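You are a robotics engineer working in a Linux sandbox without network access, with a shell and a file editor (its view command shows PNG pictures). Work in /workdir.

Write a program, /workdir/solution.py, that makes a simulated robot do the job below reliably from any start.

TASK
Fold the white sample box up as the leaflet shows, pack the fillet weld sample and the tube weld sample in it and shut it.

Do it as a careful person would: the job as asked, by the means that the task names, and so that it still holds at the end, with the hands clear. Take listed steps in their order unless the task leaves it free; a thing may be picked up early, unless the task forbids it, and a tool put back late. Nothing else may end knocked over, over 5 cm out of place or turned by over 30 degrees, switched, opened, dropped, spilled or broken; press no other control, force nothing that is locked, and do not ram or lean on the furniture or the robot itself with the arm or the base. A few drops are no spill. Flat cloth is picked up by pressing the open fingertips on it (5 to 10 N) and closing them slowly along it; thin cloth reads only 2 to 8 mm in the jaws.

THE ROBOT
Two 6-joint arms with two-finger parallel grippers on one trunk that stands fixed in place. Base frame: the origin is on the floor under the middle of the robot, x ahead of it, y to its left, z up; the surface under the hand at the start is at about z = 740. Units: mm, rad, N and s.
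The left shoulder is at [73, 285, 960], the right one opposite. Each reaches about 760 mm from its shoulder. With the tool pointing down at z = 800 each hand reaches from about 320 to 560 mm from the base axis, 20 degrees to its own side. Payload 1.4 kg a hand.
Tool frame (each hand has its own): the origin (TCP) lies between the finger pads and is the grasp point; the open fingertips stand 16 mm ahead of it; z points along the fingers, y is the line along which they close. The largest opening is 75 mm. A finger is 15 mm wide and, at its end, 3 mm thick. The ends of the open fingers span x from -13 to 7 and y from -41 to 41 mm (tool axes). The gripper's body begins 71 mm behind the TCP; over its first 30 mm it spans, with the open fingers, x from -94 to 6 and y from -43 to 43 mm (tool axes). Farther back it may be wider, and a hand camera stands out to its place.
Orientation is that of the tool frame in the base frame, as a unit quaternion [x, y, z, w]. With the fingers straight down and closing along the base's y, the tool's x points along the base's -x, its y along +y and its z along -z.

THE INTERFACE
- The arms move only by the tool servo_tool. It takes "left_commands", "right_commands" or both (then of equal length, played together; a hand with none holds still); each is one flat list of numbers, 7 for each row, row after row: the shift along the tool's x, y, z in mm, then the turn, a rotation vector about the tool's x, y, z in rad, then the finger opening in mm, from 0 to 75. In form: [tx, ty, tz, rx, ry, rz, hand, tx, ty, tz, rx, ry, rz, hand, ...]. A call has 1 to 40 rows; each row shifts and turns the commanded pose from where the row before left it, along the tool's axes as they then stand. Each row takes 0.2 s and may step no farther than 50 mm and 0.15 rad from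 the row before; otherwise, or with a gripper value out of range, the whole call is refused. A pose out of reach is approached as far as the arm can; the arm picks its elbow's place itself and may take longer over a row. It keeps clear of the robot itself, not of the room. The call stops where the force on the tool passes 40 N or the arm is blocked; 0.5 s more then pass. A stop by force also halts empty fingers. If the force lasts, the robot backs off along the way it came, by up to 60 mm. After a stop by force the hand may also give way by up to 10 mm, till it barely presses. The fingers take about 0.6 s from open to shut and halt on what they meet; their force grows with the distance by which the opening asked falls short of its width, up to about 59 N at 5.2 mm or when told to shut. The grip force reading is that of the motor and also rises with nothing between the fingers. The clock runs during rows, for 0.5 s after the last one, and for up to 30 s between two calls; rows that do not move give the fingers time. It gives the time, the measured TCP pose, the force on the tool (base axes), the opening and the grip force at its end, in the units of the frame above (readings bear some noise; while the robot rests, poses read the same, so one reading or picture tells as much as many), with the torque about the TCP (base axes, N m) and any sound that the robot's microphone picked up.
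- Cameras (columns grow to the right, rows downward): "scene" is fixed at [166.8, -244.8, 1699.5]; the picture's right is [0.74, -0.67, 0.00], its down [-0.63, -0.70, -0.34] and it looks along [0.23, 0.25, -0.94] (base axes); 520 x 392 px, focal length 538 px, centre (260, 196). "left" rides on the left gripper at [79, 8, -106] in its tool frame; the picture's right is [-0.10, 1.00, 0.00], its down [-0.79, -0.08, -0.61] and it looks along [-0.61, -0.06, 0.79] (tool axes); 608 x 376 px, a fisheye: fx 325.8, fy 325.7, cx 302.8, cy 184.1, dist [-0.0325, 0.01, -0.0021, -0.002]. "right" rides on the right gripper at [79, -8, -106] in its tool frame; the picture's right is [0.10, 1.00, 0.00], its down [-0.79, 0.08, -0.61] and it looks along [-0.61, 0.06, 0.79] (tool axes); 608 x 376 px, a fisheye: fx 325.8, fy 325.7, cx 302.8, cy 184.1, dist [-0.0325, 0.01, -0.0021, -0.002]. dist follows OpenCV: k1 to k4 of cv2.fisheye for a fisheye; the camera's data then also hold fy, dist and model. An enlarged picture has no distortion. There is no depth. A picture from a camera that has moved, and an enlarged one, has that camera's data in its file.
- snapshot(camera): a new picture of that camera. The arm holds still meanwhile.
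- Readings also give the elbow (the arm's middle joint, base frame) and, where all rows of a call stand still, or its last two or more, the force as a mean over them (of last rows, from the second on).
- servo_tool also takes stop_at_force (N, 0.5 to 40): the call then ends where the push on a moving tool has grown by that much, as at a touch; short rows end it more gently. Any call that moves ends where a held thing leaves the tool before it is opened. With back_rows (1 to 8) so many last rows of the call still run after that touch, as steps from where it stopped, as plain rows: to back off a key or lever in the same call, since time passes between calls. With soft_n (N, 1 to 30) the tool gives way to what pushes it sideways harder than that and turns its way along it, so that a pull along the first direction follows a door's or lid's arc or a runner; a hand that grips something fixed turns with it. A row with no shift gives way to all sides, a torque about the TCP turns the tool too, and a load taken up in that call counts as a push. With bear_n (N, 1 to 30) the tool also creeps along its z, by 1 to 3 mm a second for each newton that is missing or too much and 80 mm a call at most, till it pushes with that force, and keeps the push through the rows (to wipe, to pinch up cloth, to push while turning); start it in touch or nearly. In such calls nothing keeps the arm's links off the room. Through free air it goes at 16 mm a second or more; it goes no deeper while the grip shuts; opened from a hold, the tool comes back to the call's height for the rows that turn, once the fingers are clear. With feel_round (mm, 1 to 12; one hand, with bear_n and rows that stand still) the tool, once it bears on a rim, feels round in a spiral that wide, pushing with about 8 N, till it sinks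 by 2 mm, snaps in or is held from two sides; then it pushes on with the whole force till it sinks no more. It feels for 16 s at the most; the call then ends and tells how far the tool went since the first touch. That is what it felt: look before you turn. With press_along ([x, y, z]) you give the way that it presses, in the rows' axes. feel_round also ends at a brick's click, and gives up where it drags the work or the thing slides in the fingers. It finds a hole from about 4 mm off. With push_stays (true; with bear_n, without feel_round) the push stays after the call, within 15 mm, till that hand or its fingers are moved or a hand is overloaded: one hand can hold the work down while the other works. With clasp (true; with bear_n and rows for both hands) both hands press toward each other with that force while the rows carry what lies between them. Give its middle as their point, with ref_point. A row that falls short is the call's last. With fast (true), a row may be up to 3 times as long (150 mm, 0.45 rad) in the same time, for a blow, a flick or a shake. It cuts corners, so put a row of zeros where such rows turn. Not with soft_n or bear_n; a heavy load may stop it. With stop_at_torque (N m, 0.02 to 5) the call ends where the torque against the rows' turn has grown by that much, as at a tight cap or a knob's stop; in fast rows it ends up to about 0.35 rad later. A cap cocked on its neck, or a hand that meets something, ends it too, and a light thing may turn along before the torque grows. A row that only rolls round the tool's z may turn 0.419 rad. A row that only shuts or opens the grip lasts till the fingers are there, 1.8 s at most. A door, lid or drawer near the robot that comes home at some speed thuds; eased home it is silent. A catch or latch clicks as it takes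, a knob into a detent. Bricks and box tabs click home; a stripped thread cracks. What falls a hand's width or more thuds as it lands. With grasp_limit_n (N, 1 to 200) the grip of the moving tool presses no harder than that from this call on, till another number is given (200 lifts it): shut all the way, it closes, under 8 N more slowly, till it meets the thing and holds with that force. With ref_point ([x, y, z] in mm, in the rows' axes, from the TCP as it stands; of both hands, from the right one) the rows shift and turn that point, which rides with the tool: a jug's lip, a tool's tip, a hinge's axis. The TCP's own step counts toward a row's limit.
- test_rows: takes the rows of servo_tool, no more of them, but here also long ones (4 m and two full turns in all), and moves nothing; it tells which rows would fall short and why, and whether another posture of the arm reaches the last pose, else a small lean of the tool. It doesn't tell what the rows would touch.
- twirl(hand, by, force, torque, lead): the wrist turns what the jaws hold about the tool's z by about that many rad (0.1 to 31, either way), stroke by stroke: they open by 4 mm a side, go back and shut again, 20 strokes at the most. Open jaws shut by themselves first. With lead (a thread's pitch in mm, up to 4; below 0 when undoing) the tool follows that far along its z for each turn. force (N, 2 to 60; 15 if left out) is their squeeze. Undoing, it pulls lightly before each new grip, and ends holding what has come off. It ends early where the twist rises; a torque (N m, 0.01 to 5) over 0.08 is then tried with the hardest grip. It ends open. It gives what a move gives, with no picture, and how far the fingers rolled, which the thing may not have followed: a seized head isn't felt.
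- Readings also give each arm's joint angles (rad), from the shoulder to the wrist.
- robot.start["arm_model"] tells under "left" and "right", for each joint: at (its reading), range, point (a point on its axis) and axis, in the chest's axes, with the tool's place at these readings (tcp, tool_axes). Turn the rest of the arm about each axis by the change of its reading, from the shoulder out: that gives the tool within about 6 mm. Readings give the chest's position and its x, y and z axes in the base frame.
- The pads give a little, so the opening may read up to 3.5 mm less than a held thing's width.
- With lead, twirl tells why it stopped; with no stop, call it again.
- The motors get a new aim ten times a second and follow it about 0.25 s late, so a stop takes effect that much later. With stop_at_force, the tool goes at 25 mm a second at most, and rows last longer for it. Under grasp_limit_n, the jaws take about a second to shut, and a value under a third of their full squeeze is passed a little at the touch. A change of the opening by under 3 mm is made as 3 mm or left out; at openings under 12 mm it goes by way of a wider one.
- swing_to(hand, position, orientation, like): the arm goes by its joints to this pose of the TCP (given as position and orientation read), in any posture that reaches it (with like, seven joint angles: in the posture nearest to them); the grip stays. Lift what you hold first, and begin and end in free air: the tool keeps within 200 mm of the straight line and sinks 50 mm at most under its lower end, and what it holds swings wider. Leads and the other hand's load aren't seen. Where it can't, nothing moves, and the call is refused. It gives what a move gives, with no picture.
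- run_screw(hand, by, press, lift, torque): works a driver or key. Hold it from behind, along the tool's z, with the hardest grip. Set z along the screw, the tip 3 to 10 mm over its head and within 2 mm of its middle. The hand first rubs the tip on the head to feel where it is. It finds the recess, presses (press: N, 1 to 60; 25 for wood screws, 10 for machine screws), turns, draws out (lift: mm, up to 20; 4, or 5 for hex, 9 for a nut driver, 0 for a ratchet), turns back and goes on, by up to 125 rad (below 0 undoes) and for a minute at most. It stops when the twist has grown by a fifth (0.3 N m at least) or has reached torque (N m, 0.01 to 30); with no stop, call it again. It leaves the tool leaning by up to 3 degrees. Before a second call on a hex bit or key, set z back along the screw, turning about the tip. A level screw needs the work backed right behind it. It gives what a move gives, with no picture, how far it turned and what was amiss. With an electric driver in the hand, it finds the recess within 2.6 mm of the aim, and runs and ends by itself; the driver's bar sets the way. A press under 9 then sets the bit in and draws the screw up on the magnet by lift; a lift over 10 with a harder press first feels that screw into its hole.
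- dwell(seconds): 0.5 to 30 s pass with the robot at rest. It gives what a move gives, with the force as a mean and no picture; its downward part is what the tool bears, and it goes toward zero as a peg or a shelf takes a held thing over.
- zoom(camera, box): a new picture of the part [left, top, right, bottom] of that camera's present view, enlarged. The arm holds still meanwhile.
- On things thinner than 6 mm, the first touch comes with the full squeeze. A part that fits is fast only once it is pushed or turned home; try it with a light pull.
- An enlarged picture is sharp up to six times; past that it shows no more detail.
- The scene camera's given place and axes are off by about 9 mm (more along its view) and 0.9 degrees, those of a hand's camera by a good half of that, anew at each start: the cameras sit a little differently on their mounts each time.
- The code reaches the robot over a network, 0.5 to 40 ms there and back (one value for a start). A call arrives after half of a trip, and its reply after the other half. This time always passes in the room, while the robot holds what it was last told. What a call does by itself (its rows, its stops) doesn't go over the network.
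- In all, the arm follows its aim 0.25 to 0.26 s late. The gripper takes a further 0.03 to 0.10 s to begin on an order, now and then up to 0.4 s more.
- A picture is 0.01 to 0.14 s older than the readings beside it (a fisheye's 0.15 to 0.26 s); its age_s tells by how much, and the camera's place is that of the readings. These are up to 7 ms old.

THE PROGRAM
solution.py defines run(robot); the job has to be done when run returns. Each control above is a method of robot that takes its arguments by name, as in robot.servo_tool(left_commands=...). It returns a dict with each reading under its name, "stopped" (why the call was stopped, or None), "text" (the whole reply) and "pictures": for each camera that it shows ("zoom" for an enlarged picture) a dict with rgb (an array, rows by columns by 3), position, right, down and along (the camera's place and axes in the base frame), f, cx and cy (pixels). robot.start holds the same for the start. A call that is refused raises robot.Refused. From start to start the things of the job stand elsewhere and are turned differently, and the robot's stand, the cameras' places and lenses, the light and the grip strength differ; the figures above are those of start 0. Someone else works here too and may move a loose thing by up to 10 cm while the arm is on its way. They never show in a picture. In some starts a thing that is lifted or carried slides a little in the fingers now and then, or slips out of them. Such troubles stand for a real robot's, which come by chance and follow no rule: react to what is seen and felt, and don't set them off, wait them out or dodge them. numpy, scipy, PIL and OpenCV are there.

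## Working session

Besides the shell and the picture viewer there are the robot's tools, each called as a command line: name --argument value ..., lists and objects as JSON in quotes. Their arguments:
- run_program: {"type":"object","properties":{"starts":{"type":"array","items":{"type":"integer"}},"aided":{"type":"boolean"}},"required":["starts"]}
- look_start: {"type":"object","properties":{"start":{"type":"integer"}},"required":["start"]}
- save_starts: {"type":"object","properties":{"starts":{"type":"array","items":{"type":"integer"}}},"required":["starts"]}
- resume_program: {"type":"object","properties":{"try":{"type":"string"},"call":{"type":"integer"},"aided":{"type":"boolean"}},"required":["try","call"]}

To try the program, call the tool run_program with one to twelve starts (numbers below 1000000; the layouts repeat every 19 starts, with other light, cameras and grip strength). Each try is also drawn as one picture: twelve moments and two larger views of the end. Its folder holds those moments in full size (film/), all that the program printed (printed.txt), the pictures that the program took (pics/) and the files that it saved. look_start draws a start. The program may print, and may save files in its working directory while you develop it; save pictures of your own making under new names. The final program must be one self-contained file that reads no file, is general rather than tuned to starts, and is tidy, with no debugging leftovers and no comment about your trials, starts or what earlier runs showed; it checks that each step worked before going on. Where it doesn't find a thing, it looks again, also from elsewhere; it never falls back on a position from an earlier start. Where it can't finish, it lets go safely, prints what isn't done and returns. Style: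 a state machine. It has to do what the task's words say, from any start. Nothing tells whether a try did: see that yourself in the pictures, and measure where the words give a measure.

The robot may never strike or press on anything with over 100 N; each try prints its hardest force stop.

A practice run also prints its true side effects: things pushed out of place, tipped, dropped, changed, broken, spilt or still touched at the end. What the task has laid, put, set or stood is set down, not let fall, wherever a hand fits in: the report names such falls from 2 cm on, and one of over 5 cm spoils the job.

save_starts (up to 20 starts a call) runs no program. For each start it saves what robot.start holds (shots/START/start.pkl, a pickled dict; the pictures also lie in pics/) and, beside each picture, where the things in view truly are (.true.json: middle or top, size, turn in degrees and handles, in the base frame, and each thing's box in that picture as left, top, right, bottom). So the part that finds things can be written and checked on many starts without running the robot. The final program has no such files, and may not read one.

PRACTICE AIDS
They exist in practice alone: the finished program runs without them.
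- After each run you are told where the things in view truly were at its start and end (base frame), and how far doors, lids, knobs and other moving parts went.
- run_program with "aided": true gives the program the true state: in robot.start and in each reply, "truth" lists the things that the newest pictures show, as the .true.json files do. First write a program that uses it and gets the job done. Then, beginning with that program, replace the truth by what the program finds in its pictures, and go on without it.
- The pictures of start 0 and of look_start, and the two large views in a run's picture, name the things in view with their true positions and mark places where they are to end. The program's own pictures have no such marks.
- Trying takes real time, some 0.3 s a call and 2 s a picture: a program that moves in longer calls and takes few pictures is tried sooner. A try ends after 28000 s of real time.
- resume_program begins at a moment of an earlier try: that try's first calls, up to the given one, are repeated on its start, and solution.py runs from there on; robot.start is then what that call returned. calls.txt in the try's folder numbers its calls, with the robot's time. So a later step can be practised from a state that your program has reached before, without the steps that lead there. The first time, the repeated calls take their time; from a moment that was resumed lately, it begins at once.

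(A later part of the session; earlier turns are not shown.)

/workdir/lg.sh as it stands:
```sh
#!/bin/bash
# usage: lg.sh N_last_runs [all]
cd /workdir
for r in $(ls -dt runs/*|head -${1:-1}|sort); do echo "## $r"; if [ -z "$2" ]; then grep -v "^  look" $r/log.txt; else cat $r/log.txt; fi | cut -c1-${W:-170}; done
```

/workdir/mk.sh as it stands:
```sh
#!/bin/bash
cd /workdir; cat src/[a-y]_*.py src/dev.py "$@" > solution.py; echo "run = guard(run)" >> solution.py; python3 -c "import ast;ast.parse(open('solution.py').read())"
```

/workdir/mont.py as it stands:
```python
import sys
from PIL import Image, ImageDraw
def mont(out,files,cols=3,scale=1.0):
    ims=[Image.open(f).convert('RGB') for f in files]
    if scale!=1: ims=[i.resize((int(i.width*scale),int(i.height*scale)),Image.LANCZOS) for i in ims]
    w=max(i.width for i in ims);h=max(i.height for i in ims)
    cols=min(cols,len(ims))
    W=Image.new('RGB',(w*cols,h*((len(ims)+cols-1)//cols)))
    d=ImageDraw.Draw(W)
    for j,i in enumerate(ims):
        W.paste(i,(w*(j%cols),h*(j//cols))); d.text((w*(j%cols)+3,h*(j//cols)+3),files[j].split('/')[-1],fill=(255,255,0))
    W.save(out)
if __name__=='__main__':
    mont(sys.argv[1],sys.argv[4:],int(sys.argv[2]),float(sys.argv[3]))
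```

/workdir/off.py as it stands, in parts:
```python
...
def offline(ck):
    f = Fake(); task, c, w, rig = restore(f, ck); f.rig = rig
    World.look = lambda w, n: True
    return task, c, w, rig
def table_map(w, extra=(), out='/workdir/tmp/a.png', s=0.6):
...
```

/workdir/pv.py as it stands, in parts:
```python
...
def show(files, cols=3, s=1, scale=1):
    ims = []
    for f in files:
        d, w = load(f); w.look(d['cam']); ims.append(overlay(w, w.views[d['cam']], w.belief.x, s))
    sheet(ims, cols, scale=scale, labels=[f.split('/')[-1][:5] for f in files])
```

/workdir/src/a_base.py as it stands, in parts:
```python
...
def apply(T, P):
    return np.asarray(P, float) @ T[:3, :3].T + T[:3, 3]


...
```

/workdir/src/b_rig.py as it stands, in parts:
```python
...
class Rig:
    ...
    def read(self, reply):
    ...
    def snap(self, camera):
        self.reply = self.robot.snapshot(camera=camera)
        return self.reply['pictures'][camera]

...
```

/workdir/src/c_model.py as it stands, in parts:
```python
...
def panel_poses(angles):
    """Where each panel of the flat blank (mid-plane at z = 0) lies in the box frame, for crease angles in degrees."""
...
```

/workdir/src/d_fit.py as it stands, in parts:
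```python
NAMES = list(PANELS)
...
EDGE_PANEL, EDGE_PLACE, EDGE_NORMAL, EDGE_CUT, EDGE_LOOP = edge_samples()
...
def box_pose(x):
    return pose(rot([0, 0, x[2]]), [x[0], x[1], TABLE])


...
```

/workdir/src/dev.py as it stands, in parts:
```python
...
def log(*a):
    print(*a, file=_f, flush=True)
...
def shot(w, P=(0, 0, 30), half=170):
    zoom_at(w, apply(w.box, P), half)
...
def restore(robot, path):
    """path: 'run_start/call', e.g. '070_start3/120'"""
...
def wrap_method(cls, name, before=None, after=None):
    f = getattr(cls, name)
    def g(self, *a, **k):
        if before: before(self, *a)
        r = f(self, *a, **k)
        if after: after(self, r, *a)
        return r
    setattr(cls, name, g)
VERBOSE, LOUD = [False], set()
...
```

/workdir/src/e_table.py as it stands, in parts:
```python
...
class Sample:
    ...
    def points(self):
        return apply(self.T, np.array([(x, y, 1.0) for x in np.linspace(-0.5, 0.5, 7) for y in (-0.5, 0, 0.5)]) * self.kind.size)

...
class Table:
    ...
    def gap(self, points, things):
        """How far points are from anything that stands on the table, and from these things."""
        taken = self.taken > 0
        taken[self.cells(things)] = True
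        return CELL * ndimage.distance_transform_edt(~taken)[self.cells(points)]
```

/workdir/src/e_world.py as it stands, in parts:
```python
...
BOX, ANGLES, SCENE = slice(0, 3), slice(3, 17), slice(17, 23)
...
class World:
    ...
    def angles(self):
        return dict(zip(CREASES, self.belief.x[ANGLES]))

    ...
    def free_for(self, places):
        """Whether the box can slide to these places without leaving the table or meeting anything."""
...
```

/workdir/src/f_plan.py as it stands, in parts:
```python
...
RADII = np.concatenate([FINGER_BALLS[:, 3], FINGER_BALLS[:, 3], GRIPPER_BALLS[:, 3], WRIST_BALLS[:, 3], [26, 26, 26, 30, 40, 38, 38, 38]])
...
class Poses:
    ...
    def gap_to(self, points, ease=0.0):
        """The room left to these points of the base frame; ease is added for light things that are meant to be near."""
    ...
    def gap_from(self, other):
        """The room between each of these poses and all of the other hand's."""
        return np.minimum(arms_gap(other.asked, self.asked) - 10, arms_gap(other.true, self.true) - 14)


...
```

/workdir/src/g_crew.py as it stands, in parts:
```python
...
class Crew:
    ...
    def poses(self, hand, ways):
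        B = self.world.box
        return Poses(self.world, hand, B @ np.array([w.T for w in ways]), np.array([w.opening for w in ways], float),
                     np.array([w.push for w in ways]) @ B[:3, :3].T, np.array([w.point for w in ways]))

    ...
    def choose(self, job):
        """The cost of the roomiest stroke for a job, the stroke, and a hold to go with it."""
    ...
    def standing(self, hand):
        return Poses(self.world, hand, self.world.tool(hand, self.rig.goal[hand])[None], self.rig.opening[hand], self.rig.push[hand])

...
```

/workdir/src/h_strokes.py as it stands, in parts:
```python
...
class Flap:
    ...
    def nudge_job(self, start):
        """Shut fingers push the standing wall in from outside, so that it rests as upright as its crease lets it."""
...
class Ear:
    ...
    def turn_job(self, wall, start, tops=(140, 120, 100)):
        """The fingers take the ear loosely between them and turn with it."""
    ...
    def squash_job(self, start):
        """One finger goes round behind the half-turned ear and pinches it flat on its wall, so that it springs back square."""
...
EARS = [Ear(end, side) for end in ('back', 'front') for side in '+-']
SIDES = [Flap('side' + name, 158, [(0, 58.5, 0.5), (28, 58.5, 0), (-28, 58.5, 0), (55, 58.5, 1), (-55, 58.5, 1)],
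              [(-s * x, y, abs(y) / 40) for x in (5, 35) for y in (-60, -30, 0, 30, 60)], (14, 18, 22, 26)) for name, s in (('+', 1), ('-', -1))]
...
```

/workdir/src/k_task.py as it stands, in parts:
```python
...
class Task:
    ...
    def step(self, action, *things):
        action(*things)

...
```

View /workdir/tmp/a.png

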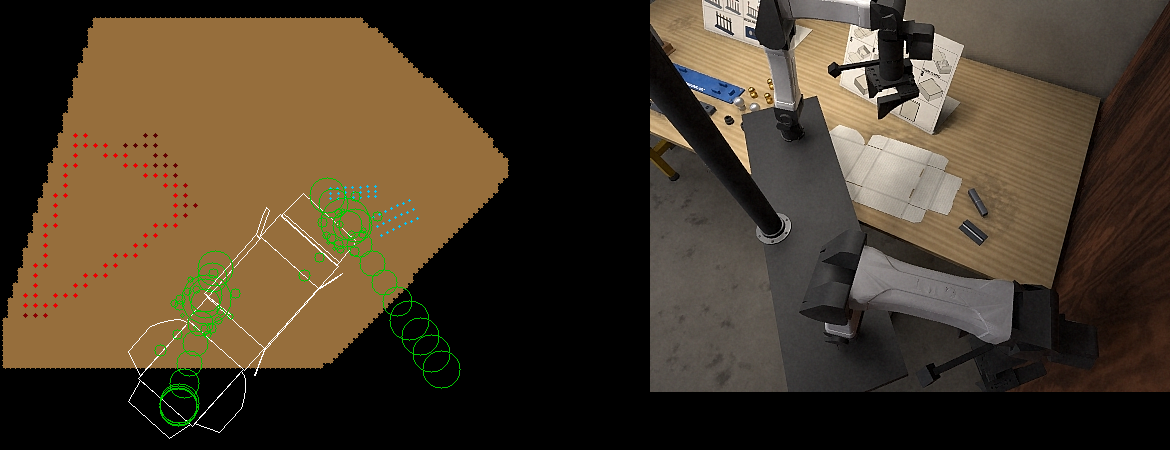

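```bash
cd /workdir && cat > t51.py <<'EOF'
exec(open('/workdir/off.py').read())
task,c,w,rig=offline('082_start14/144')
home=w.belief.x[BOX].copy()
job=EARS[1].turn_job(88,-21)
job2=EARS[1].squash_job(50)
P=np.array([(x,y,math.radians(a)) for x in (325,350,375,400) for y in (140,175,210,245) for a in (0,15,30,45,60)])
free=w.free_for(P)
frames=panel_poses(w.angles)
outline = np.vstack([apply(frames[NAMES[k]], [*p, 0.0]) for k, p in zip(EDGE_PANEL[::4], EDGE_PLACE[::4])])
for p,f in zip(P,free):
    pts=apply(box_pose(p),outline)
    gs=min(np.linalg.norm(pts[:,None,:2]-t.points()[None,:,:2],axis=-1).min() for t in w.loose); ge=w.table.gap(pts,np.zeros((0,3))).min()
    if min(gs,ge)<10: continue
    w.belief.x[BOX]=p; t=time.time(); a=c.choose(job)[0]; b=c.choose(job2)[0]; w.belief.x[BOX]=home
    print((p*[1,1,57.3]).round(),f,'samples %.0f easel %.0f'%(gs,ge),'%.1f %.1f'%(a,b),'%.1fs'%(time.time()-t))
EOF
python3 t51.py
```

```text
[325. 140.  30.] False samples 21 easel 50 inf inf 0.2s
[325. 140.  45.] True samples 31 easel 99 inf inf 0.2s
[325. 140.  60.] True samples 25 easel 70 inf inf 0.2s
[325. 175.  30.] True samples 46 easel 28 inf inf 0.2s
[325. 175.  45.] True samples 56 easel 71 inf inf 0.2s
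[325. 175.  60.] True samples 45 easel 36 inf inf 0.2s
[325. 210.  30.] False samples 77 easel 10 inf inf 0.2s
[325. 210.  45.] True samples 78 easel 40 inf inf 0.2s
[325. 245.  45.] False samples 103 easel 10 inf inf 0.2s
[350. 140.  45.] False samples 13 easel 85 inf inf 0.2s
[350. 175.  30.] False samples 34 easel 10 inf 35.6 0.5s
[350. 175.  45.] True samples 36 easel 57 inf inf 0.2s
[350. 175.  60.] True samples 29 easel 32 39.7 inf 0.3s
[350. 210.  45.] True samples 61 easel 28 inf inf 0.2s
[350. 210.  60.] False samples 62 easel 10 53.1 inf 0.3s
[375. 175.  45.] False samples 18 easel 36 23.1 16.6 1.3s
[375. 175.  60.] False samples 26 easel 22 20.1 22.3 1.6s
[375. 210.  45.] False samples 44 easel 14 38.7 20.4 0.5s
[400. 175.  60.] False samples 30 easel 14 35.1 34.7 2.1s
```

```bash
cd /workdir && awk '/^STATE 546/{p=1} p' runs/082_start1/log.txt | cut -c1-170 | tail -32; echo ------; awk '/^STATE 682/{p=1} p' runs/082_start0/log.txt | cut -c1-200 | uniq | head -90
```

```text
  look 570 l 0.86/184 err [-3  1  0] T+5 I-4 
  look   spot  fil/fil [-2 -5] 2 | loose 2
  =  | est L=6
STATE 570 t1065 cpu156 raise_lid
  look 573 l 0.79/191 err [-3  3  0] T+5 I-4 
 job 574 l z[ 0 -6 -8] x[-10   0   0] hold [  0 -78] z[ 0  5 -8] 
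   under: L=12 | rise   | top [ 1 -6 -3]  L=7
  look 586 l 0.87/180 err [-3  1  0] T+5 I-4 
  look   spot  fil/fil [-2 -7] 2 | loose 2
  =  | est 
STATE 586 t1088 cpu159 raise_lid
  look 589 l 0.78/192 err [-3  3  0] T+4 I-4 
 job 590 l z[ 0 -6 -8] x[-10   0   0] hold [  0 -78] z[ 0  5 -8] 
   under: L=11 | rise   | top [ 1 -7 -2]  L=8
  look 602 l 0.88/183 err [-4  1 -1] T+4 I-4 
  look   spot  fil/fil [-3 -6] 2 | loose 2
  = be-=77 | est L=8
STATE 602 t1112 cpu161 raise_lid
  look 605 l 0.79/210 err [-4  3  0] T+4 I-4 
 job 606 l z[ 0 -6 -8] x[-10   0   0] hold [  0 -78] z[ 0  5 -8] 
   under: L=12 | rise   | top [ 0 -6 -2]  L=8 box=400,-174,741,0,0
  look 618 l 0.88/182 err [-4  0 -1] T+4 I-4 
  look   spot  fil/fil [-3 -6] 2 | loose 2
  =  | est 
STATE 618 t1135 cpu164 shut_lid
  look 621 l 0.77/190 err [-4  7  0] T+4 I-4 
 job 622 l z[ 0 -7 -7] x[-10   0   0] hold [  0 -78] z[ 0  5 -8] 
  look 646 s 0.78/28 err [-6  5  0] T+4 I-4 B? L? 
  look 647 r 0.57/241 err [-7 23 -1] T+4 I-4 L+71 
  look   spot  tub/tub [-5  5] 2 fil/fil [-5  6] 1 | loose 2
  = L=15 | est B=93 L=86
END t1185 cpu168 None S+=89 S-=89 be+=91 be-=78 fe-=90 F=90 T=83 I=96 L=15 w-=90 fl=76
------
STATE 682 t1382 cpu311 raise_lid
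  look 688 r 0.95/101 err [0 2 1] T+5 I-4 fl+8 
  look 693 l 0.63/242 err [1 2 1] T+5 I-5 fl+8 
 job 694 l z[ 0 -6 -8] x[-10   0   0] hold [  0 -78] z[ 0  5 -8] 
   under: F=90 L=6 box=445,-103,741,16,0 | rise   | top [ 0 -3  0]  L=12
  look 704 l 0.72/194 err [ 2 -3  0] T+5 I-5 L-4 fl+6 
  = L=-1 | est B=12 L=-4
STATE 704 t1421 cpu315 shut_lid
  look 707 l FAIL err [ 2 -3  0] T+5 I-5 L-4 fl+6 
  look 710 l 0.60/254 err [ 2 -2  0] T+5 I-5 L-4 
 job 713 l z[ 2 -7 -7] x[-10  -2  -2] hold [  0 -78] z[ 0  5 -8] 
  look 733 s 0.76/186 err [-1  0  1] be-+10 T+5 I-5 fl+28 L? 
  look 734 r 0.60/298 err [-1  1  1] be-+10 T+5 I-5 fl+28 
  = be-=89 L=51 fl=52 box=453,-114,741,16,0 | est B=48 L=53
STATE 734 t1478 cpu320 shut_lid
  look 737 r 0.93/101 err [-1  1  1] be-+10 T+5 I-5 fl+28 
  look 742 l FAIL err [-1  1  1] be-+10 T+5 I-5 B-3 fl+28 
  look 745 l 0.59/133 err [0 1 1] be-+10 T+5 I-5 B-3 fl+28 
 job 748 l z[ 2 -7 -7] x[-10  -2  -2] hold [  0 -78] z[ 0  5 -8] 
  look 769 s 0.72/186 err [-1  1  0] be-+9 T+5 I-5 B-6 fl+27 L? 
  look 770 r 0.55/293 err [0 2 1] be-+9 T+5 I-5 L+3 fl+27 
  = S+=91 S-=91 L=52 fl=53 box=458,-123,741,16,0 | est B=45 L=55
STATE 770 t1545 cpu327 shut_lid
  look 773 r 0.92/101 err [0 2 1] be-+9 T+5 I-5 B-4 L+3 fl+27 
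  look 778 l FAIL err [0 2 1] be-+9 T+5 I-5 B-4 L+3 fl+27 
  look 781 l FAIL err [0 2 1] be-+9 T+5 I-5 B-4 L+3 fl+27 
  look 784 l 0.51/179 err [1 2 1] be-+9 T+5 I-5 B-4 L+3 fl+27 
 job 787 l z[ 2 -7 -7] x[-10  -2  -2] hold [  0 -78] z[ 0  5 -8] 
  look 810 s FAIL err [-42  98  -5] T+7 I-6 w++5 w-+4 fl+28 B? L? 
  look 811 r FAIL err [-42  98  -5] T+7 I-6 w++5 w-+4 fl+28 B? L? 
  look 814 r FAIL err [-64  80   9] T+7 I-6 w++5 fl+8 B? L? 
  look 817 r FAIL err [-64  80  10] T+7 I-6 w++5 fl+12 B? L? 
  look 820 r 0.71/187 err [0 0 1] T+7 I-6 w++5 fl+12 
  = S+=89 S-=89 be-=99 T=81 I=98 B=36 L=43 w+=85 w-=88 fl=68 box=523,-201,741,7,0 | est B=35 L=44
STATE 820 t1629 cpu341 shut_lid
 SHUNT [425. -35.   0.]
  look 823 r 0.74/149 err [0 1 1] T+7 I-6 fl+12 
  look 828 r 0.78/160 err [-1  3  1] T+7 I-6 fl+12 
  -> box=428,-43,741,-2,0
  look 831 r 0.94/100 err [-1  0  1] T+7 I-6 w++5 fl+12 
  look 836 l FAIL err [-1  0  1] T+7 I-7 w++5 fl+12 
  look 839 l 0.76/283 err [-1  0  1] T+7 I-7 w++5 fl+12 
 job 842 l z[ 2 -6 -8] x[-10  -1  -2] hold [  0 -78] z[ 0  5 -8] 
  look 865 s 0.85/100 err [1 0 1] T+9 I-8 w++7 w-+5 fl+12 B? L? 
  look 866 r 0.52/304 err [1 0 1] T+9 I-8 w++6 w-+5 fl+12 
  = T=79 I=100 L=51 w+=84 w-=84 box=432,-189,741,-2,0 | est B=48 L=52
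STATE 866 t1723 cpu353 shut_lid
  look 869 r 0.88/100 err [1 0 1] T+9 I-8 w++6 w-+5 fl+12 
  look 874 l FAIL err [1 0 1] T+9 I-8 w++6 w-+5 fl+12 
  look 877 l 0.83/164 err [ 1 -1  0] T+9 I-8 w++6 w-+5 fl+12 
 job 880 l z[ 2 -7 -7] x[-10  -2  -2] hold [  0 -78] z[ 0  5 -8] 
   !! call 893 servo_tool stopped in row 4 (left hand): the arm was blocked (hand on something outside); the commanded pose is now the measured one :: stopped in row 4 (left hand): the arm was blocked
 TROUBLE 893 the left hand was stopped at its work: stopped in row 4 (left hand): the arm was blocked (hand on something outside); the commanded pose is now the measured one
  look 894 l FAIL err [-11 100   4] be+-4 be--14 T+9 I-9 B? L? w+? w-? fl? 
 TROUBLE 894 no free way for the left hand
  look 895 l FAIL err [-11 100   4] be--11 T+9 I-9 B? L? w+? w-? fl? 
 TROUBLE 895 no free way for the left hand
  look 896 l FAIL err [-11 100   4] be--10 T+9 I-9 B? L? w+? w-? fl? 
 TROUBLE 896 no free way for the left hand
  look 897 l FAIL err [-11 100   4] be--9 T+9 I-9 B? L? w+? w-? fl? 
 TROUBLE 897 no free way for the left hand
  look 898 l FAIL err [-11 100   4] be--8 T+9 I-9 B? L? w+? w-? fl? 
 TROUBLE 898 no free way for the left hand
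  look 899 l FAIL err [-11 100   4] be--8 T+9 I-9 B? L? w+? w-? fl? 
 TROUBLE 899 no free way for the left hand
  look 900 l FAIL err [-11 100   4] be--7 T+9 I-9 B? L? w+? w-? fl? 
 TROUBLE 900 no free way for the left hand
  look 901 l FAIL err [-11 100   4] be--7 T+9 I-9 B? L? w+? w-? fl? 
 TROUBLE 901 no free way for the left hand
  look 902 l FAIL err [-11 100   4] be--6 T+9 I-9 B? L? w+? w-? fl? 
 TROUBLE 902 no free way for the left hand
  look 903 l FAIL err [-11 100   4] be--6 T+9 I-9 B? L? w+? w-? fl? 
 TROUBLE 903 no free way for the left hand
  look 904 l FAIL err [-11 100   4] be--6 T+9 I-9 B? L? w+? w-? fl? 
 TROUBLE 904 no free way for the left hand
  look 905 l FAIL err [-11 100   4] be--5 T+9 I-9 B? L? w+? w-? fl? 
 TROUBLE 905 no free way for the left hand
  look 906 l FAIL err [-11 100   4] be--5 T+9 I-9 B? L? w+? w-? fl? 
 TROUBLE 906 no free way for the left hand
  look 907 l FAIL err [-11 100   4] be--4 T+9 I-9 B? L? w+? w-? fl? 
 TROUBLE 907 no free way for the left hand
  look 908 l FAIL err [-11 100   4] be--4 T+9 I-9 B? L? w+? w-? fl? 
 TROUBLE 908 no free way for the left hand
  look 909 l FAIL err [-11 100   4] be--4 T+9 I-9 B? L? w+? w-? fl? 
 TROUBLE 909 no free way for the left hand
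  look 910 l FAIL err [-11 100   4] be--4 T+9 I-9 B? L? w+? w-? fl? 
 TROUBLE 910 no free way for the left hand
  look 911 l FAIL err [-11 100   4] be--3 T+9 I-9 B? L? w+? w-? fl? 
 TROUBLE 911 no free way for the left hand
  look 912 l FAIL err [-11 100   4] be--3 T+9 I-9 B? L? w+? w-? fl? 
```

```bash
cd /workdir && cat > exp21.py <<'EOF'

def run(robot):
    task, c, w, rig = restore(robot, '082_start0/704')
    rig.scene_data = {k: v for k, v in rig.snap('scene').items() if k != 'rgb'}
    log(angles(rig.reply, True))
    LOUD.add('shut_lid')
    n = [0]
    def after(self, r, h, ways=None):
        if VERBOSE[0]:
            n[0] += 1; log('      #%d call %d' % (n[0], rig.robot.n))
            if n[0] in (1, 3, 4, 5, 6, 7, 8, 9, 11): rig.snap(h if isinstance(h, str) else 'right'); shot(w, (0, -40, 60), 130)
    wrap_method(Crew, 'perform', None, after); wrap_method(Crew, 'together', None, after)
    task.step(task.shut_lid)
EOF
./mk.sh exp21.py
```

```text
(no output)
```

resume_program --try "runs/082_start0" --call 704 --aided true

```text
start 0: the program ran to its end; ended at 1481 s after 50 calls; force stops 0; side effects: none; picture: runs/085_start0/film.png
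truly, at the start (base frame, mm): white sample box middle [299.0, 5.0, 741.0], turned 30.0 degrees; fillet weld sample middle [330.0, -248.0, 749.0], turned 37.0 degrees; white sample box inside top [298.0, 6.0, 743.0], turned 30.0 degrees; tube weld sample middle [493.0, -227.0, 751.0], turned -8.0 degrees; white sample box back wall middle [244.0, 101.0, 741.0], turned to -0.0 degrees (shut 90.0, open 0.0); white sample box left side middle [207.0, -48.0, 741.0], turned to -0.0 degrees (shut 90.0, open 0.0); white sample box right side middle [390.0, 57.0, 741.0], turned to -0.0 degrees (shut 90.0, open 0.0); white sample box left back ear middle [154.0, 46.0, 741.0], turned to 0.0 degrees (shut 90.0, open 0.0); white sample box front wall middle [354.0, -92.0, 741.0], turned to -0.0 degrees (shut 90.0, open 0.0); white sample box right back ear middle [337.0, 150.0, 741.0], turned to 0.0 degrees (shut 90.0, open 0.0); white sample box left front ear middle [261.0, -141.0, 741.0], turned to -0.0 degrees (shut 90.0, open 0.0); white sample box wall top middle [370.0, -120.0, 741.0], turned to -0.0 degrees (shut 90.0, open 0.0); white sample box right front ear middle [444.0, -36.0, 741.0], turned to -0.0 degrees (shut 90.0, open 0.0); white sample box lid middle [191.0, 192.0, 741.0], turned to -0.0 degrees (shut 90.0, open 0.0); white sample box inner wall middle [386.0, -147.0, 741.0], turned to -0.0 degrees (shut 90.0, open 0.0); white sample box left lid wing middle [108.0, 148.0, 741.0], turned to 0.0 degrees (shut 90.0, open 0.0)
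truly, at the end (base frame, mm): white sample box middle [453.0, -113.0, 741.0], turned 17.0 degrees; fillet weld sample middle [418.0, -118.0, 752.0], turned 107.0 degrees; white sample box inside top [453.0, -112.0, 743.0], turned 17.0 degrees; tube weld sample middle [478.0, -84.0, 754.0], turned 108.0 degrees; white sample box left front ear middle [431.0, -202.0, 771.0], turned to 89.6 degrees (shut 90.0, open 0.0); white sample box wall top middle [477.0, -188.0, 800.0], turned to 82.6 degrees (shut 90.0, open 0.0); white sample box left side middle [380.0, -136.0, 771.0], turned to 89.4 degrees (shut 90.0, open 0.0); white sample box front wall middle [477.0, -192.0, 771.0], turned to 89.6 degrees (shut 90.0, open 0.0); white sample box left lid wing middle [361.0, -59.0, 860.0], turned to 89.9 degrees (shut 90.0, open 0.0); white sample box inner wall middle [475.0, -185.0, 772.0], turned to 96.6 degrees (shut 90.0, open 0.0); large ball finial middle [346.0, 570.0, 766.0], turned -90.0 degrees; white sample box lid flap middle [435.0, -53.0, 945.0], turned to 55.3 degrees (shut 90.0, open 0.0); small ball finial middle [416.0, 570.0, 760.0], turned -90.0 degrees; white sample box left back ear middle [385.0, -52.0, 771.0], turned to 89.2 degrees (shut 90.0, open 0.0); white sample box lid middle [423.0, -16.0, 861.0], turned to 51.3 degrees (shut 90.0, open 0.0); large ball finial middle [346.0, 640.0, 766.0], turned -90.0 degrees
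truly, parts that move: white sample box back wall turns from 90 (shut) to 0 (open) degrees: -0 at the start, -35.4 to 90.5 on the way, 85.1 at the end; white sample box left side turns from 90 (shut) to 0 (open) degrees: -0 at the start, -0 to 150.6 on the way, 89.4 at the end; white sample box right side turns from 90 (shut) to 0 (open) degrees: -0 at the start, -0 to 160.8 on the way, 89.2 at the end; white sample box left back ear turns from 90 (shut) to 0 (open) degrees: 0 at the start, -43.1 to 160.6 on the way, 89.2 at the end; white sample box front wall turns from 90 (shut) to 0 (open) degrees: -0 at the start, -27.7 to 90.6 on the way, 89.6 at the end; white sample box right back ear turns from 90 (shut) to 0 (open) degrees: 0 at the start, -76.9 to 135.4 on the way, 88.5 at the end; white sample box left front ear turns from 90 (shut) to 0 (open) degrees: -0 at the start, -34.2 to 133 on the way, 89.6 at the end; white sample box wall top turns from 90 (shut) to 0 (open) degrees: -0 at the start, -2.4 to 83.3 on the way, 82.6 at the end
```

```bash
cd /workdir && ./lg.sh 1 | head -70; ls $(ls -dt runs/*|head -1)/pics | grep png | tr '\n' ' '
```

```text
## runs/085_start0
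S+=89 S-=89 be-=99 fe+=90 fe-=90 F=90 T=83 I=97 w+=90 w-=90 fl=74 box=445,-103,741,16,0
STATE 705 t0 cpu1 shut_lid
 job 714 l z[ 2 -7 -7] x[-10  -2  -2] hold [  0 -78] z[ 0  5 -8] 
   . l tip [ -3.5   3.5 130.5] w 0 miss [ 4  4 -3] felt [0 2 1] | B=90 L=50
      #1 call 716
   . r tip [   1.2 -114.3   96.3] w 0 miss [-1 -1 -2] felt [0 0 0] | 
      #2 call 720
   . l tip [ -3.4  -8.7 107.9] w 0 miss [3 2 0] felt [0 2 1] | L=64
      #3 call 721
   . l tip [ -1.7  -8.2 106.7] w 0 miss [2 2 1] felt [0 1 0] | 
      #4 call 724
   . r tip [ -0.7 -70.7  94.7] w 0 miss [ 1 -2 -3] felt [ 0  2 -1] | fl=90
      #5 call 727
   & l tip [-2.9 -9.5 98.3] w 0 miss [3 0 3] felt [0 1 1] | B=87 L=74
   & r tip [ -1.5 -68.6  85.9] w 0 miss [ 1 -4 -5] felt [0 1 0] | 
      #6 call 730
   & l tip [ -3.1 -10.7  97. ] w 0 miss [ 3 -1 -2] felt [ 0  0 -1] | be-=96 fl=91
   & r tip [  1.1 -70.4  79.2] w 0 miss [-1 -3 -6] felt [0 2 0] | 
      #7 call 733
   & l tip [ -2.2 -15.3  96.9] w 0 miss [  2   0 -10] felt [ 1 -2 -3] | B=90 L=70 fl=95 box=446,-104,741,16,0
   & r tip [  0.  -74.6  76.2] w 0 miss [ 0 -1 -4] felt [ 0  2 -1] | 
      #8 call 736
   . r tip [   0.4 -123.8  122.7] w 0 miss [ 0  2 -3] felt [ 0  1 -1] | F=90 box=446,-105,741,16,0
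      #9 call 739
   . l tip [ -2.6 -20.7  72.7] w 0 miss [ 3 -1  2] felt [ 0  1 -1] | L=84 fl=51 box=450,-109,741,17,0
      #10 call 742
   . l tip [ -1.7 -20.7  73.1] w 0 miss [ 2 -1  2] felt [0 0 0] | 
      #11 call 743
   . l tip [  1.9 -28.7  71.4] w 0 miss [-2  2 -9] felt [ 1 -2 -2] | L=85 fl=44 box=453,-113,741,17,0
      #12 call 746
   . l tip [  1.6 -28.5  67.8] w 0 miss [-2  2 -5] felt [ 1 -1 -5] | L=86 fl=33
      #13 call 747
   . l tip [  1.  -28.3  66.4] w 0 miss [-1  2 -4] felt [ 0 -1 -6] | fl=29
      #14 call 748
   . l tip [  2.3 -27.8 125. ] w 0 miss [-2  1 -3] felt [ 0 -1 -1] | be-=93 B=85 L=66 fl=55
      #15 call 749
762_left.png 763_scene.png 766_left.png 769_left.png 775_left.png 776_zoom.png 780_left.png 781_zoom.png 783_left.png 784_zoom.png 786_right.png 787_zoom.png 789_right.png 790_zoom.png 792_right.png 793_zoom.png 795_right.png 796_zoom.png 798_right.png 799_zoom.png 802_left.png 803_zoom.png 812_scene.png 
```

```bash
cd /workdir && P=runs/085_start0/pics; python3 mont.py tmp/a.png 3 0.8 $P/781_zoom.png $P/787_zoom.png $P/790_zoom.png $P/793_zoom.png $P/796_zoom.png $P/799_zoom.png $P/789_right.png $P/795_right.png $P/798_right.png
```

```text
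(no output)
```

View /workdir/tmp/a.png

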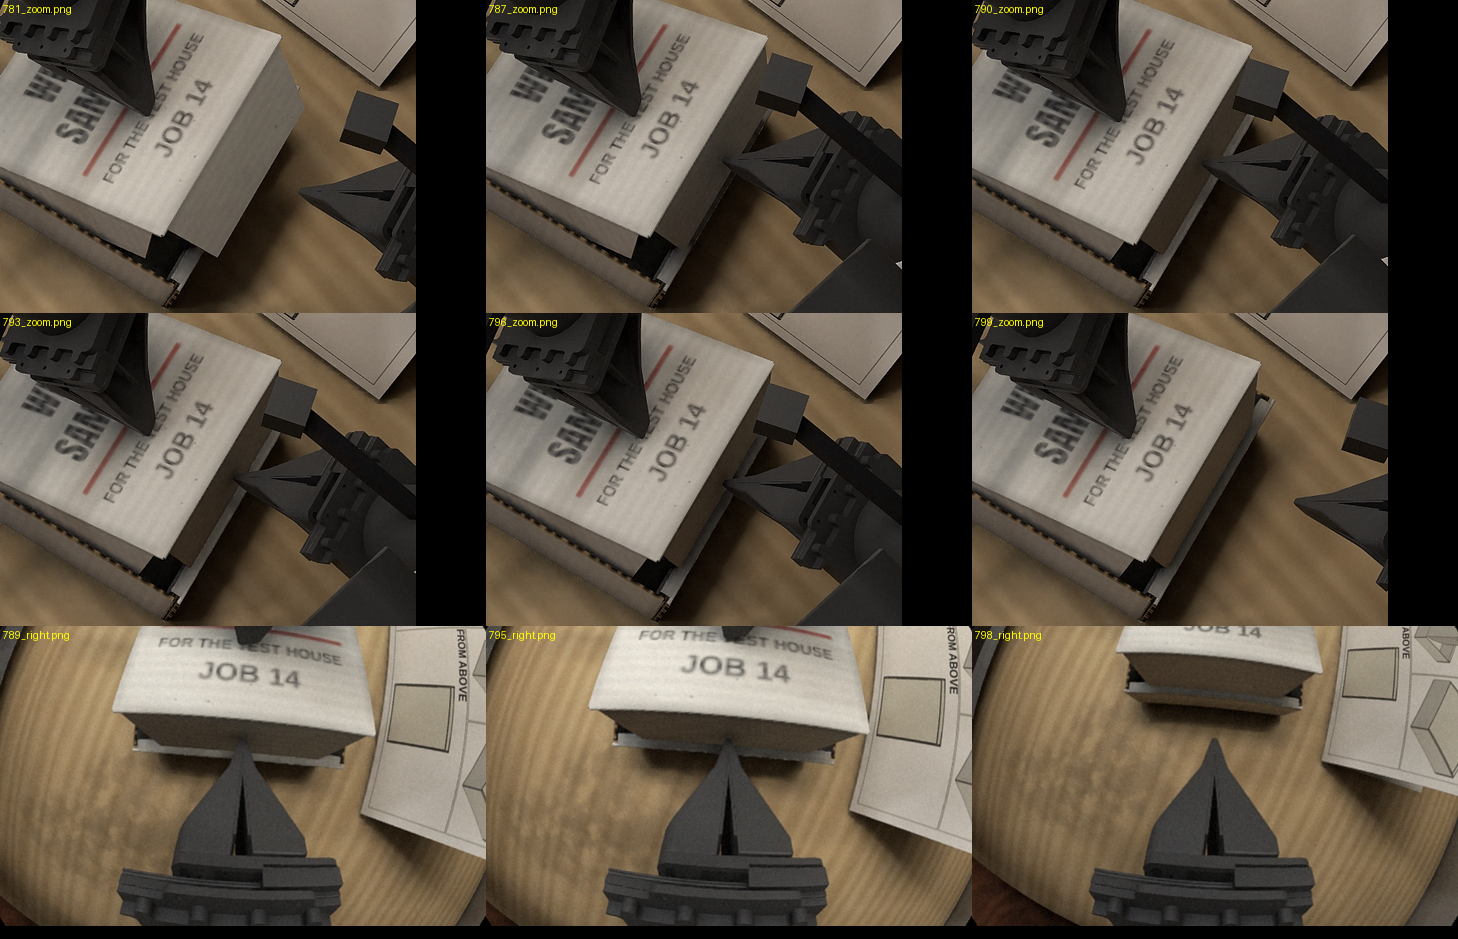

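```bash
cd /workdir && cat pv.py; ls runs/082_start1/d64* runs/082_start6/d*.pkl | tail -8; cat src/i_pack.py
```

```text
from viz import *
import time
class FR: pass
def set_state(w, d):
    d = copy.deepcopy(d); w.belief.__dict__.update(d.pop('belief')); w.table.__dict__.update(d.pop('table', {}))
    for k in ('loose', 'packed'): d[k] = [Sample(KINDS[i], T) for i, T in d[k]]
    w.__dict__.update(d)
def load(f):
    d = pickle.load(open(glob.glob(f if f[0]=='/' else '/workdir/runs/'+f)[0], 'rb')); rig = FR(); rig.at, rig.width = d['at'], d['width']; rig.snap = lambda n: d['pic']
    w = World(rig); set_state(w, d['state'])
    return d, w
def overlay(w, v, x, s=1):
    e = Edges(v, w.camera(v, x)[0], x[:17]); h = e.hits(1.5) / e.weight
    im = cv2.resize(np.clip(v.cam.rgb * (190 / np.percentile(v.cam.rgb, 97)), 0, 255).astype(np.uint8), None, fx=s, fy=s)
    for p, k in zip(e.uv, h): cv2.circle(im, tuple(int(u) for u in (p + .5) * s), 1, (0, 255, 0) if k > 0.5 else (255, 0, 0), -1)
    return im
def show(files, cols=3, s=1, scale=1):
    ims = []
    for f in files:
        d, w = load(f); w.look(d['cam']); ims.append(overlay(w, w.views[d['cam']], w.belief.x, s))
    sheet(ims, cols, scale=scale, labels=[f.split('/')[-1][:5] for f in files])
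runs/082_start6/d514_left.pkl
runs/082_start6/d520_right.pkl
runs/082_start6/d525_left.pkl
runs/082_start6/d537_left.pkl
runs/082_start6/d543_right.pkl
runs/082_start6/d548_left.pkl
runs/082_start6/d571_scene.pkl
runs/082_start6/d572_right.pkl


# Places (x, y, turn) in the box; the first two go together, and so do the last two.
BERTHS = [(0, -32, 0), (0, 40, 0), (-34, 8, 90), (34, 8, 90)]
CARRY_HEIGHT, SIGHT_HEIGHT, PICK_OPENING = 95.0, 85.0, 50.0


def grip(kind, finger, slant, lean=0.0, skew=0.0):
    """The tool's pose in a sample's frame, with the fingers' lowest corner just clear of what is under them."""
    R = about(UP, skew) @ about(LENGTHWISE, lean) @ about(CROSSWISE, slant) @ aim(-UP, finger * CROSSWISE)
    T = finger_at(np.zeros(3), R)
    ends = np.vstack([(FINGER_END + [0, kind.thickness / 2 + 6, 0]) * [1, s, 1] for s in (1, -1)])
    return pose(p=(kind.clearance - apply(T, ends)[:, 2].min()) * UP) @ T


def about_end(kind, tilt, lean):
    """A sample tipped along and across its length, resting on its lowest edge."""
    rise = kind.size[:2] / 2 @ np.abs(np.sin(np.radians([tilt, lean])))
    return pose(about(CROSSWISE, tilt) @ about(LENGTHWISE, lean), rise * UP)


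class Carry:
    """A way to pack a sample: the hand, its grip in the sample's frame, its pose in the box frame, and where the sample then lies."""

    def __init__(self, hand, pick, place, packed):
        self.hand, self.pick, self.place, self.packed = hand, pick, place, packed


def plan_carry(crew, thing):
    """The easiest way to take a sample to a free berth; None if there is none."""
    world, card, kind = crew.world, crew.card(), thing.kind
    others = [other.moved(world.box) for other in world.packed] + [other for other in world.loose if other is not thing]
    others = np.vstack([world.table.obstacles] + [other.points() for other in others])
    berths = [Sample(kind, on_table(x, y, turn + flip, CARD)) for x, y, turn in BERTHS for flip in (0, 180)]
    berths = [b for b in berths if np.linalg.norm(b.moved(world.box).points()[:, None, :2] - others[:, :2], axis=-1).min(initial=99) > 14]
    grips = list(itertools.product((1, -1), range(-40, 41, 10)))
    turns = list(itertools.product((0, 12, -12, 24, -24), (0, 14, -14, 28, -28)))
    picks = np.array([[grip(kind, *one, *turn) for turn in turns] for one in grips])
    pick_cost = np.array([[(slant / 20) ** 2 + (lean / 8) ** 2 + (skew / 10) ** 2 for lean, skew in turns] for _, slant in grips])
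    ends = list(itertools.product(berths, (0, 10, -10), (0, 10, -10)))
    sets = np.array([[berth.T @ about_end(kind, tilt, lean) @ grip(kind, *one) for berth, tilt, lean in ends] for one in grips])
    set_cost = np.array([(tilt / 5) ** 2 + (lean / 5) ** 2 for _, tilt, lean in ends])

    def room(hand, T, opening, height):
        flat = T.reshape(-1, 4, 4)
        stops = [Poses(world, hand, hovering(flat, h), opening, NO_PUSH) for h in (0, height)]
        gaps = [np.minimum.reduce([p.room, p.gap_to(card, 6), p.gap_to(others, 8)]) for p in stops]
        return np.minimum(*gaps).reshape(T.shape[:2])

    best = (np.inf, None)
    for hand in HANDS if berths else ():
        taking = pick_cost + tightness(room(hand, thing.T @ picks, PICK_OPENING, SIGHT_HEIGHT))
        if np.isfinite(taking).any():
            setting = set_cost + tightness(room(hand, world.box @ sets, kind.thickness + 14, CARRY_HEIGHT))
            total = taking.min(1) + setting.min(1)
            g = total.argmin()
            if total[g] < best[0]:
                k = setting[g].argmin()
                best = (total[g], Carry(hand, picks[g, taking[g].argmin()], sets[g, k], ends[k][0]))
    return best[1]


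def sight(crew, hand, thing):
    """The sample as a hand's camera now finds it, turned the same way round; None if it is nowhere near."""
    for _ in crew.looks(hand, thing.T[:3, 3]):
        found = [new for new in crew.world.spot(hand) if new.distance(thing) < 130 and new.score > 0.7]
        if found:
            new = min(found, key=thing.distance)
            new.T = new.T @ on_table(0, 0, 180 * (new.T[:3, 0] @ thing.T[:3, 0] < 0))
            return new
    return None


def carry(crew, thing, plan):
    """Grips a sample and sets it down in the box; True if it was still held when it got there."""
    world, rig, hand, wide, T = crew.world, crew.rig, plan.hand, PICK_OPENING, thing.T @ plan.pick

    def go(*ways, **options):
        return rig.move(hand, *[Way(world.reading_for(hand, w.T), w.opening, w.push, w.pace) for w in ways], **options)

    def holding():
        return 1.0 < rig.width[hand] < 42

    def set_down(T):
        go(Way(hovering(T, 10), 0.0, UP, 14), Way(T, 0.0, -2 * UP, 3), rest=2)
        held, loose = holding(), rig.width[hand] + 15
        go(Way(T, loose, pace=4), Way(T, loose), Way(hovering(T, CARRY_HEIGHT), loose, pace=14))
        return held

    go(Way(hovering(T, 22), wide, pace=16))
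    rig.settle(hand)
    go(Way(T, wide, pace=6))
    go(Way(T, 0.0, pace=6), rest=4)
    if not holding():
        go(Way(T, wide, pace=8), Way(hovering(T, SIGHT_HEIGHT), wide, pace=16))
        return False
    go(Way(hovering(T, 10), 0.0, UP, 6), Way(hovering(T, SIGHT_HEIGHT), 0.0, UP, 16))
    try:
        crew.travel(hand, world.box @ hovering(plan.place, CARRY_HEIGHT), 0.0)
    except Trouble:
        if holding():
            crew.travel(hand, hovering(T, SIGHT_HEIGHT), 0.0)
            set_down(T)
        return False
    world.look(hand)
    return holding() and set_down(world.box @ plan.place)
```

```bash
cd /workdir && python3 -c "
from pv import *
import glob
fs=sorted(glob.glob('runs/082_start1/d6[4]*'))+sorted(glob.glob('runs/082_start6/d57*'))+sorted(glob.glob('runs/082_start0/d73[34]*'))
show([f[5:] for f in fs],2)
" 2>&1 | tail -3; ls runs/082_start1/d6[4]*
```

```text
runs/082_start1/d646_scene.pkl
runs/082_start1/d647_right.pkl
```

View /workdir/tmp/a.png

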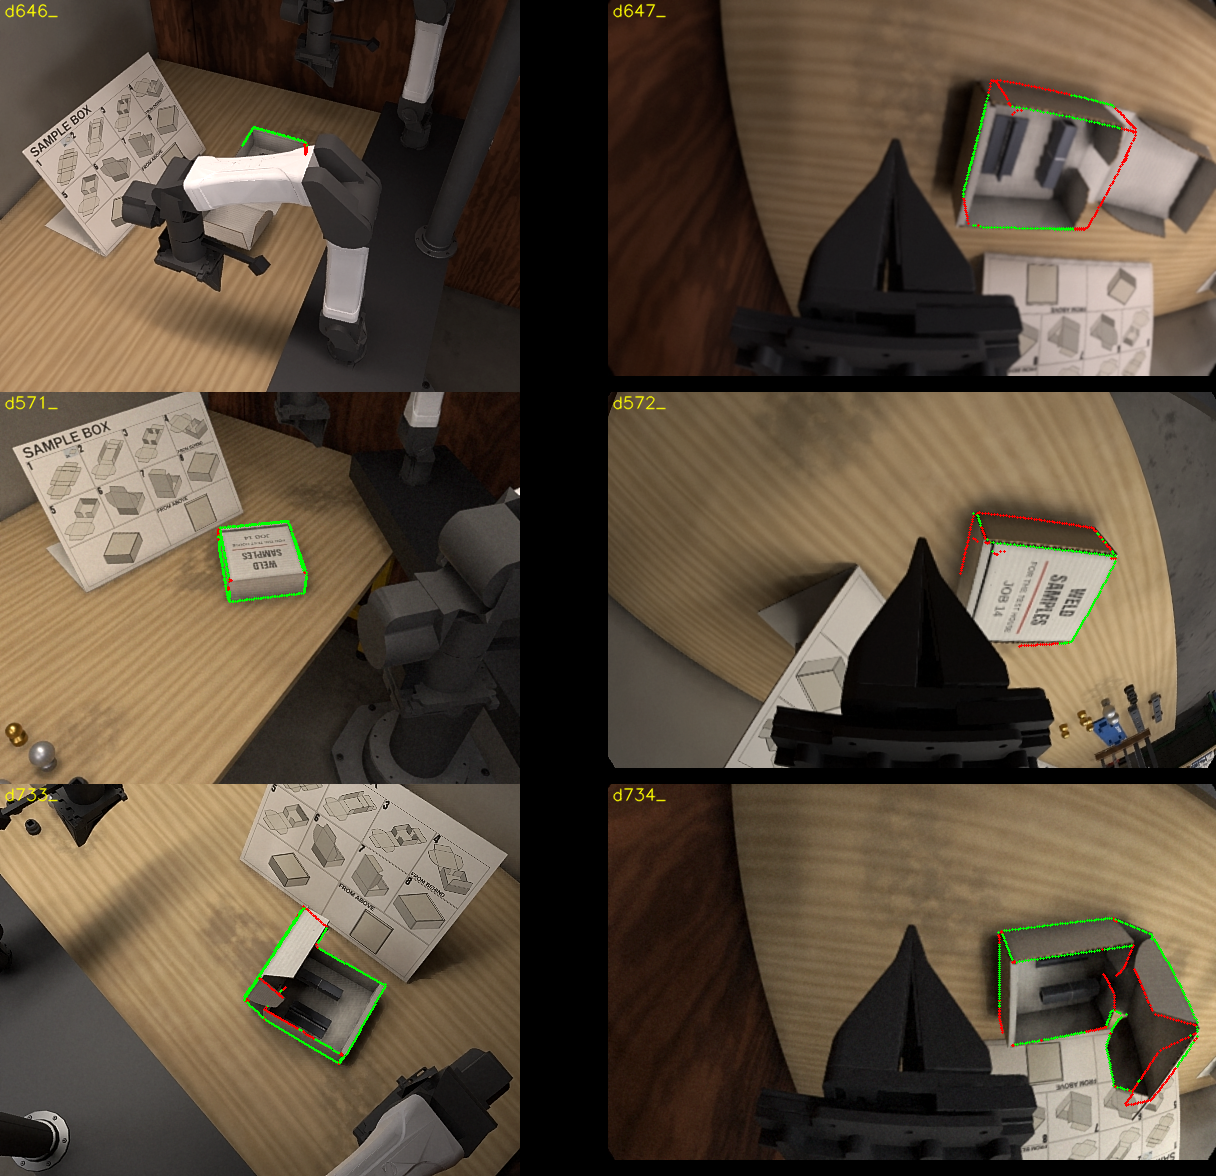

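```bash
cd /workdir && awk '/^STATE 278/{p=1} /^STATE 5[0-9][0-9]/{p=0} p' runs/082_start0/log.txt | grep -v "^  look\|^   \. " | cut -c1-330 | head -60; ls runs/082_start0 | grep -v "^d[0-9]" | tr '\n' ' '
```

```text
STATE 278 t525 cpu116 turn_ear front ear-
 SHUNT [450.   0.   0.]
 SHUNT [378.6  15.   -7.1]
  -> 
  -> 
 SHUNT [400. 105.  15.]
 SHUNT [352.5  69.7   0.7]
  -> S+=87 fe+=79 F=-4 T=-1 box=370,60,744,2,1
  -> 
 SHUNT [450.  70.   0.]
  -> 
 SHUNT [450.  35.   0.]
  -> S-=84 L=1 box=433,35,744,-1,1
 TROUBLE 318 the right hand cannot reach
STATE 318 t641 cpu166 squash_ear front ear+
 SHUNT [350.  35.   0.]
  -> S-=77 box=373,35,744,0,1
 job 337 r z[  0   2 -10] x[  0 -10  -2] hold [ 30 180] z[  0   0 -10] 
  = S+=84 fe+=96 | est S-=76 fe+=99 fe-=-19
STATE 343 t703 cpu181 turn_ear front ear-
 SHUNT [425. 105.   0.]
  -> S-=78 box=422,99,744,-2,1
 job 365 l z[  0  -2 -10] x[ 3  9 -2] hold [  30 -170] z[ 0  5 -8] 
  = S-=80 fe-=67 F=-8 T=-2 I=9 B=-2 L=3 box=422,99,747,-2,1 | est S-=82 fe-=65
STATE 368 t773 cpu202 squash_ear front ear-
 job 380 l z[  0  -2 -10] x[ 0 10 -2] hold [  30 -170] z[ 0  5 -8] 
  = fe-=90 | est S+=79 S-=79 fe-=89
STATE 384 t808 cpu205 fold front
 job 398 r z[  0   2 -10] x[-10  -2   0] hold [ 0 10] z[  3   0 -10] 
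   under: F=-0 T=2 I=16 B=0 L=0 box=422,99,741,-2,0 | rise [ 0  2 -2] F=34 T=10 I=26 | top [0 2 0]  F=68 T=8 I=24
  = F=23 T=0 I=13 | est be+=88 be-=94 F=27
STATE 416 t857 cpu208 nudge side+
 SHUNT [300.  35.   0.]
 SHUNT [361.3  69.   -0.8]
  -> B=-2 L=2 box=360,68,742,-2,1
  -> 
 job 438 l z[  3   2 -10] x[ 0 10  2] hold [30  0] z[ 5 -3 -8] 
   !! call 439 servo_tool None :: the left forearm leant on something, up to 5 N
  = S+=90 B=0 L=0 box=360,68,741,-2,0 | est S+=90
STATE 440 t935 cpu244 nudge side-
 job 454 r z[  0   0 -10] x[-10   0   0] hold [-30 180] z[  0   0 -10] 
  = S-=82 B=-2 L=1 box=360,68,742,-2,0 | est 
STATE 456 t968 cpu248 roll_front
 job 468 r z[-4  1 -9] x[-9 -1  4] hold [ 0 35] z[  2  -3 -10] 
   !! call 473 servo_tool stopped in row 3 (right hand): the held thing left the tool; the commanded pose is now the measured one :: stopped in row 3 (right hand): the held thing left the tool; the commanded pose is now the measured one
   !! call 475 servo_tool stopped in row 3 (right hand): the held thing left the tool; the commanded pose is now the measured one :: stopped in row 3 (right hand): the held thing left the tool; the commanded pose is now the measured one
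   !! call 478 servo_tool stopped in row 3 (right hand): the held thing left the tool; the commanded pose is now the measured one :: stopped in row 3 (right hand): the held thing left the tool; the commanded pose is now the measured one
   !! call 500 servo_tool None :: heard: click, click
   !! call 501 servo_tool stopped in row 10 (right hand): the held thing left the tool; the commanded pose is now the measured one :: stopped in row 10 (right hand): the held thing left the tool; the commanded pose is now the measured one
  =  | est S-=89 be-=99 fe+=90 F=90 T=88 I=92
calls.txt ck_0.pkl ck_113.pkl ck_130.pkl ck_138.pkl ck_153.pkl ck_188.pkl ck_204.pkl ck_237.pkl ck_255.pkl ck_278.pkl ck_318.pkl ck_343.pkl ck_35.pkl ck_368.pkl ck_384.pkl ck_416.pkl ck_440.pkl ck_456.pkl ck_506.pkl ck_536.pkl ck_548.pkl ck_570.pkl ck_609.pkl ck_648.pkl ck_67.pkl ck_682.pkl ck_704.pkl ck_734.pkl ck_770.pkl ck_820.pkl ck_866.pkl ck_end.pkl film film.png log.txt pics printed.txt solution.py 
```

```bash
cd /workdir && cat > t52.py <<'EOF'
exec(open('/workdir/off.py').read())
task,c,w,rig=offline('082_start0/440')
print(w.belief.x[:3], c.hold.hand)
job=SIDES[0].nudge_job(79); 
for s in job.strokes:
    T=s.ways[2].T
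    if s.hand=='left' and np.allclose((T[:3,2]*10).round(),[3,2,-10]) and np.allclose((T[:3,0]*10).round(),[0,10,2]): break
P=c.poses('left',s.ways); H=c.standing('right')
print(P.room, P.gap_to(w.clutter), H.gap_from(P))
D=np.linalg.norm(P.true[:,:,None]-H.true[0][None,None],axis=-1)-RADII[:,None]-RADII[None]
for k in range(len(D)):
    i,j=np.unravel_index(D[k].argmin(),D[k].shape); print(k,i,j,D[k].min().round(), 'forearm', D[k,-8:-3].min(1).round(), D[k,-8:-3].argmin(1))
print(len(RADII)); print(P.true[3,-11:].round()); print(H.true[0].round()[10:])
im=table_map(w,extra=P.true[3])
EOF
python3 t52.py; sed -n 436,441p runs/082_start0/calls.txt; ls runs/082_start0/film
```

```text
[359.3  68.6  -0. ] right
[41.5 45.9 56.5 56.5 56.5 50.5 45.5] [28.  26.7 38.1 38.1 38.1 35.  35.8] [12.3]
0 18 22 49.0 forearm [82. 56. 51. 64. 85.] [23 23 23 23 22]
1 25 23 26.0 forearm [64. 33. 26. 44. 71.] [23 23 23 23 22]
2 11 10 20.0 forearm [44. 26. 38. 67. 99.] [24 24 24 23 23]
3 11 10 20.0 forearm [44. 26. 38. 67. 99.] [24 24 24 23 23]
4 11 10 20.0 forearm [44. 26. 38. 67. 99.] [24 24 24 23 23]
5 24 23 31.0 forearm [57. 31. 31. 54. 83.] [23 23 23 23 22]
6 18 22 39.0 forearm [76. 56. 56. 73. 96.] [24 24 23 23 22]
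31
[[ 468.  -50.  961.]
 [ 449.  -34. 1001.]
 [ 414.   -3. 1017.]
 [ 372.   33. 1046.]
 [ 336.   63. 1066.]
 [ 301.   93. 1086.]
 [ 266.  123. 1106.]
 [ 231.  153. 1126.]
 [ 203.  177. 1096.]
 [ 175.  202. 1066.]
 [ 147.  226. 1036.]]
[[ 366.   70.  862.]
 [ 334.  139.  823.]
 [ 389.   99.  873.]
 [ 364.  152.  843.]
 [ 438.  118.  861.]
 [ 415.  167.  833.]
 [ 348.  135.  900.]
 [ 357.  134.  913.]
 [ 252.   58.  848.]
 [ 296.   82.  847.]
 [ 381.  201.  913.]
 [ 370.  184.  956.]
 [ 345.  146.  976.]
 [ 314.   97.  996.]
 [ 288.   55. 1005.]
 [ 261.   14. 1015.]
 [ 234.  -28. 1025.]
 [ 207.  -70. 1034.]
 [ 183. -108. 1021.]
 [ 158. -147. 1007.]
 [ 134. -185.  994.]]
436 930.2 s servo_tool
437 930.2 s snapshot
438 930.3 s test_rows
439 935.3 s servo_tool
440 935.4 s snapshot
441 938.5 s test_rows
00_0s.png
01_34s.png
02_123s.png
03_196s.png
04_319s.png
05_500s.png
06_808s.png
07_1007s.png
08_1242s.png
09_1479s.png
10_1816s.png
11_2176s.png
```

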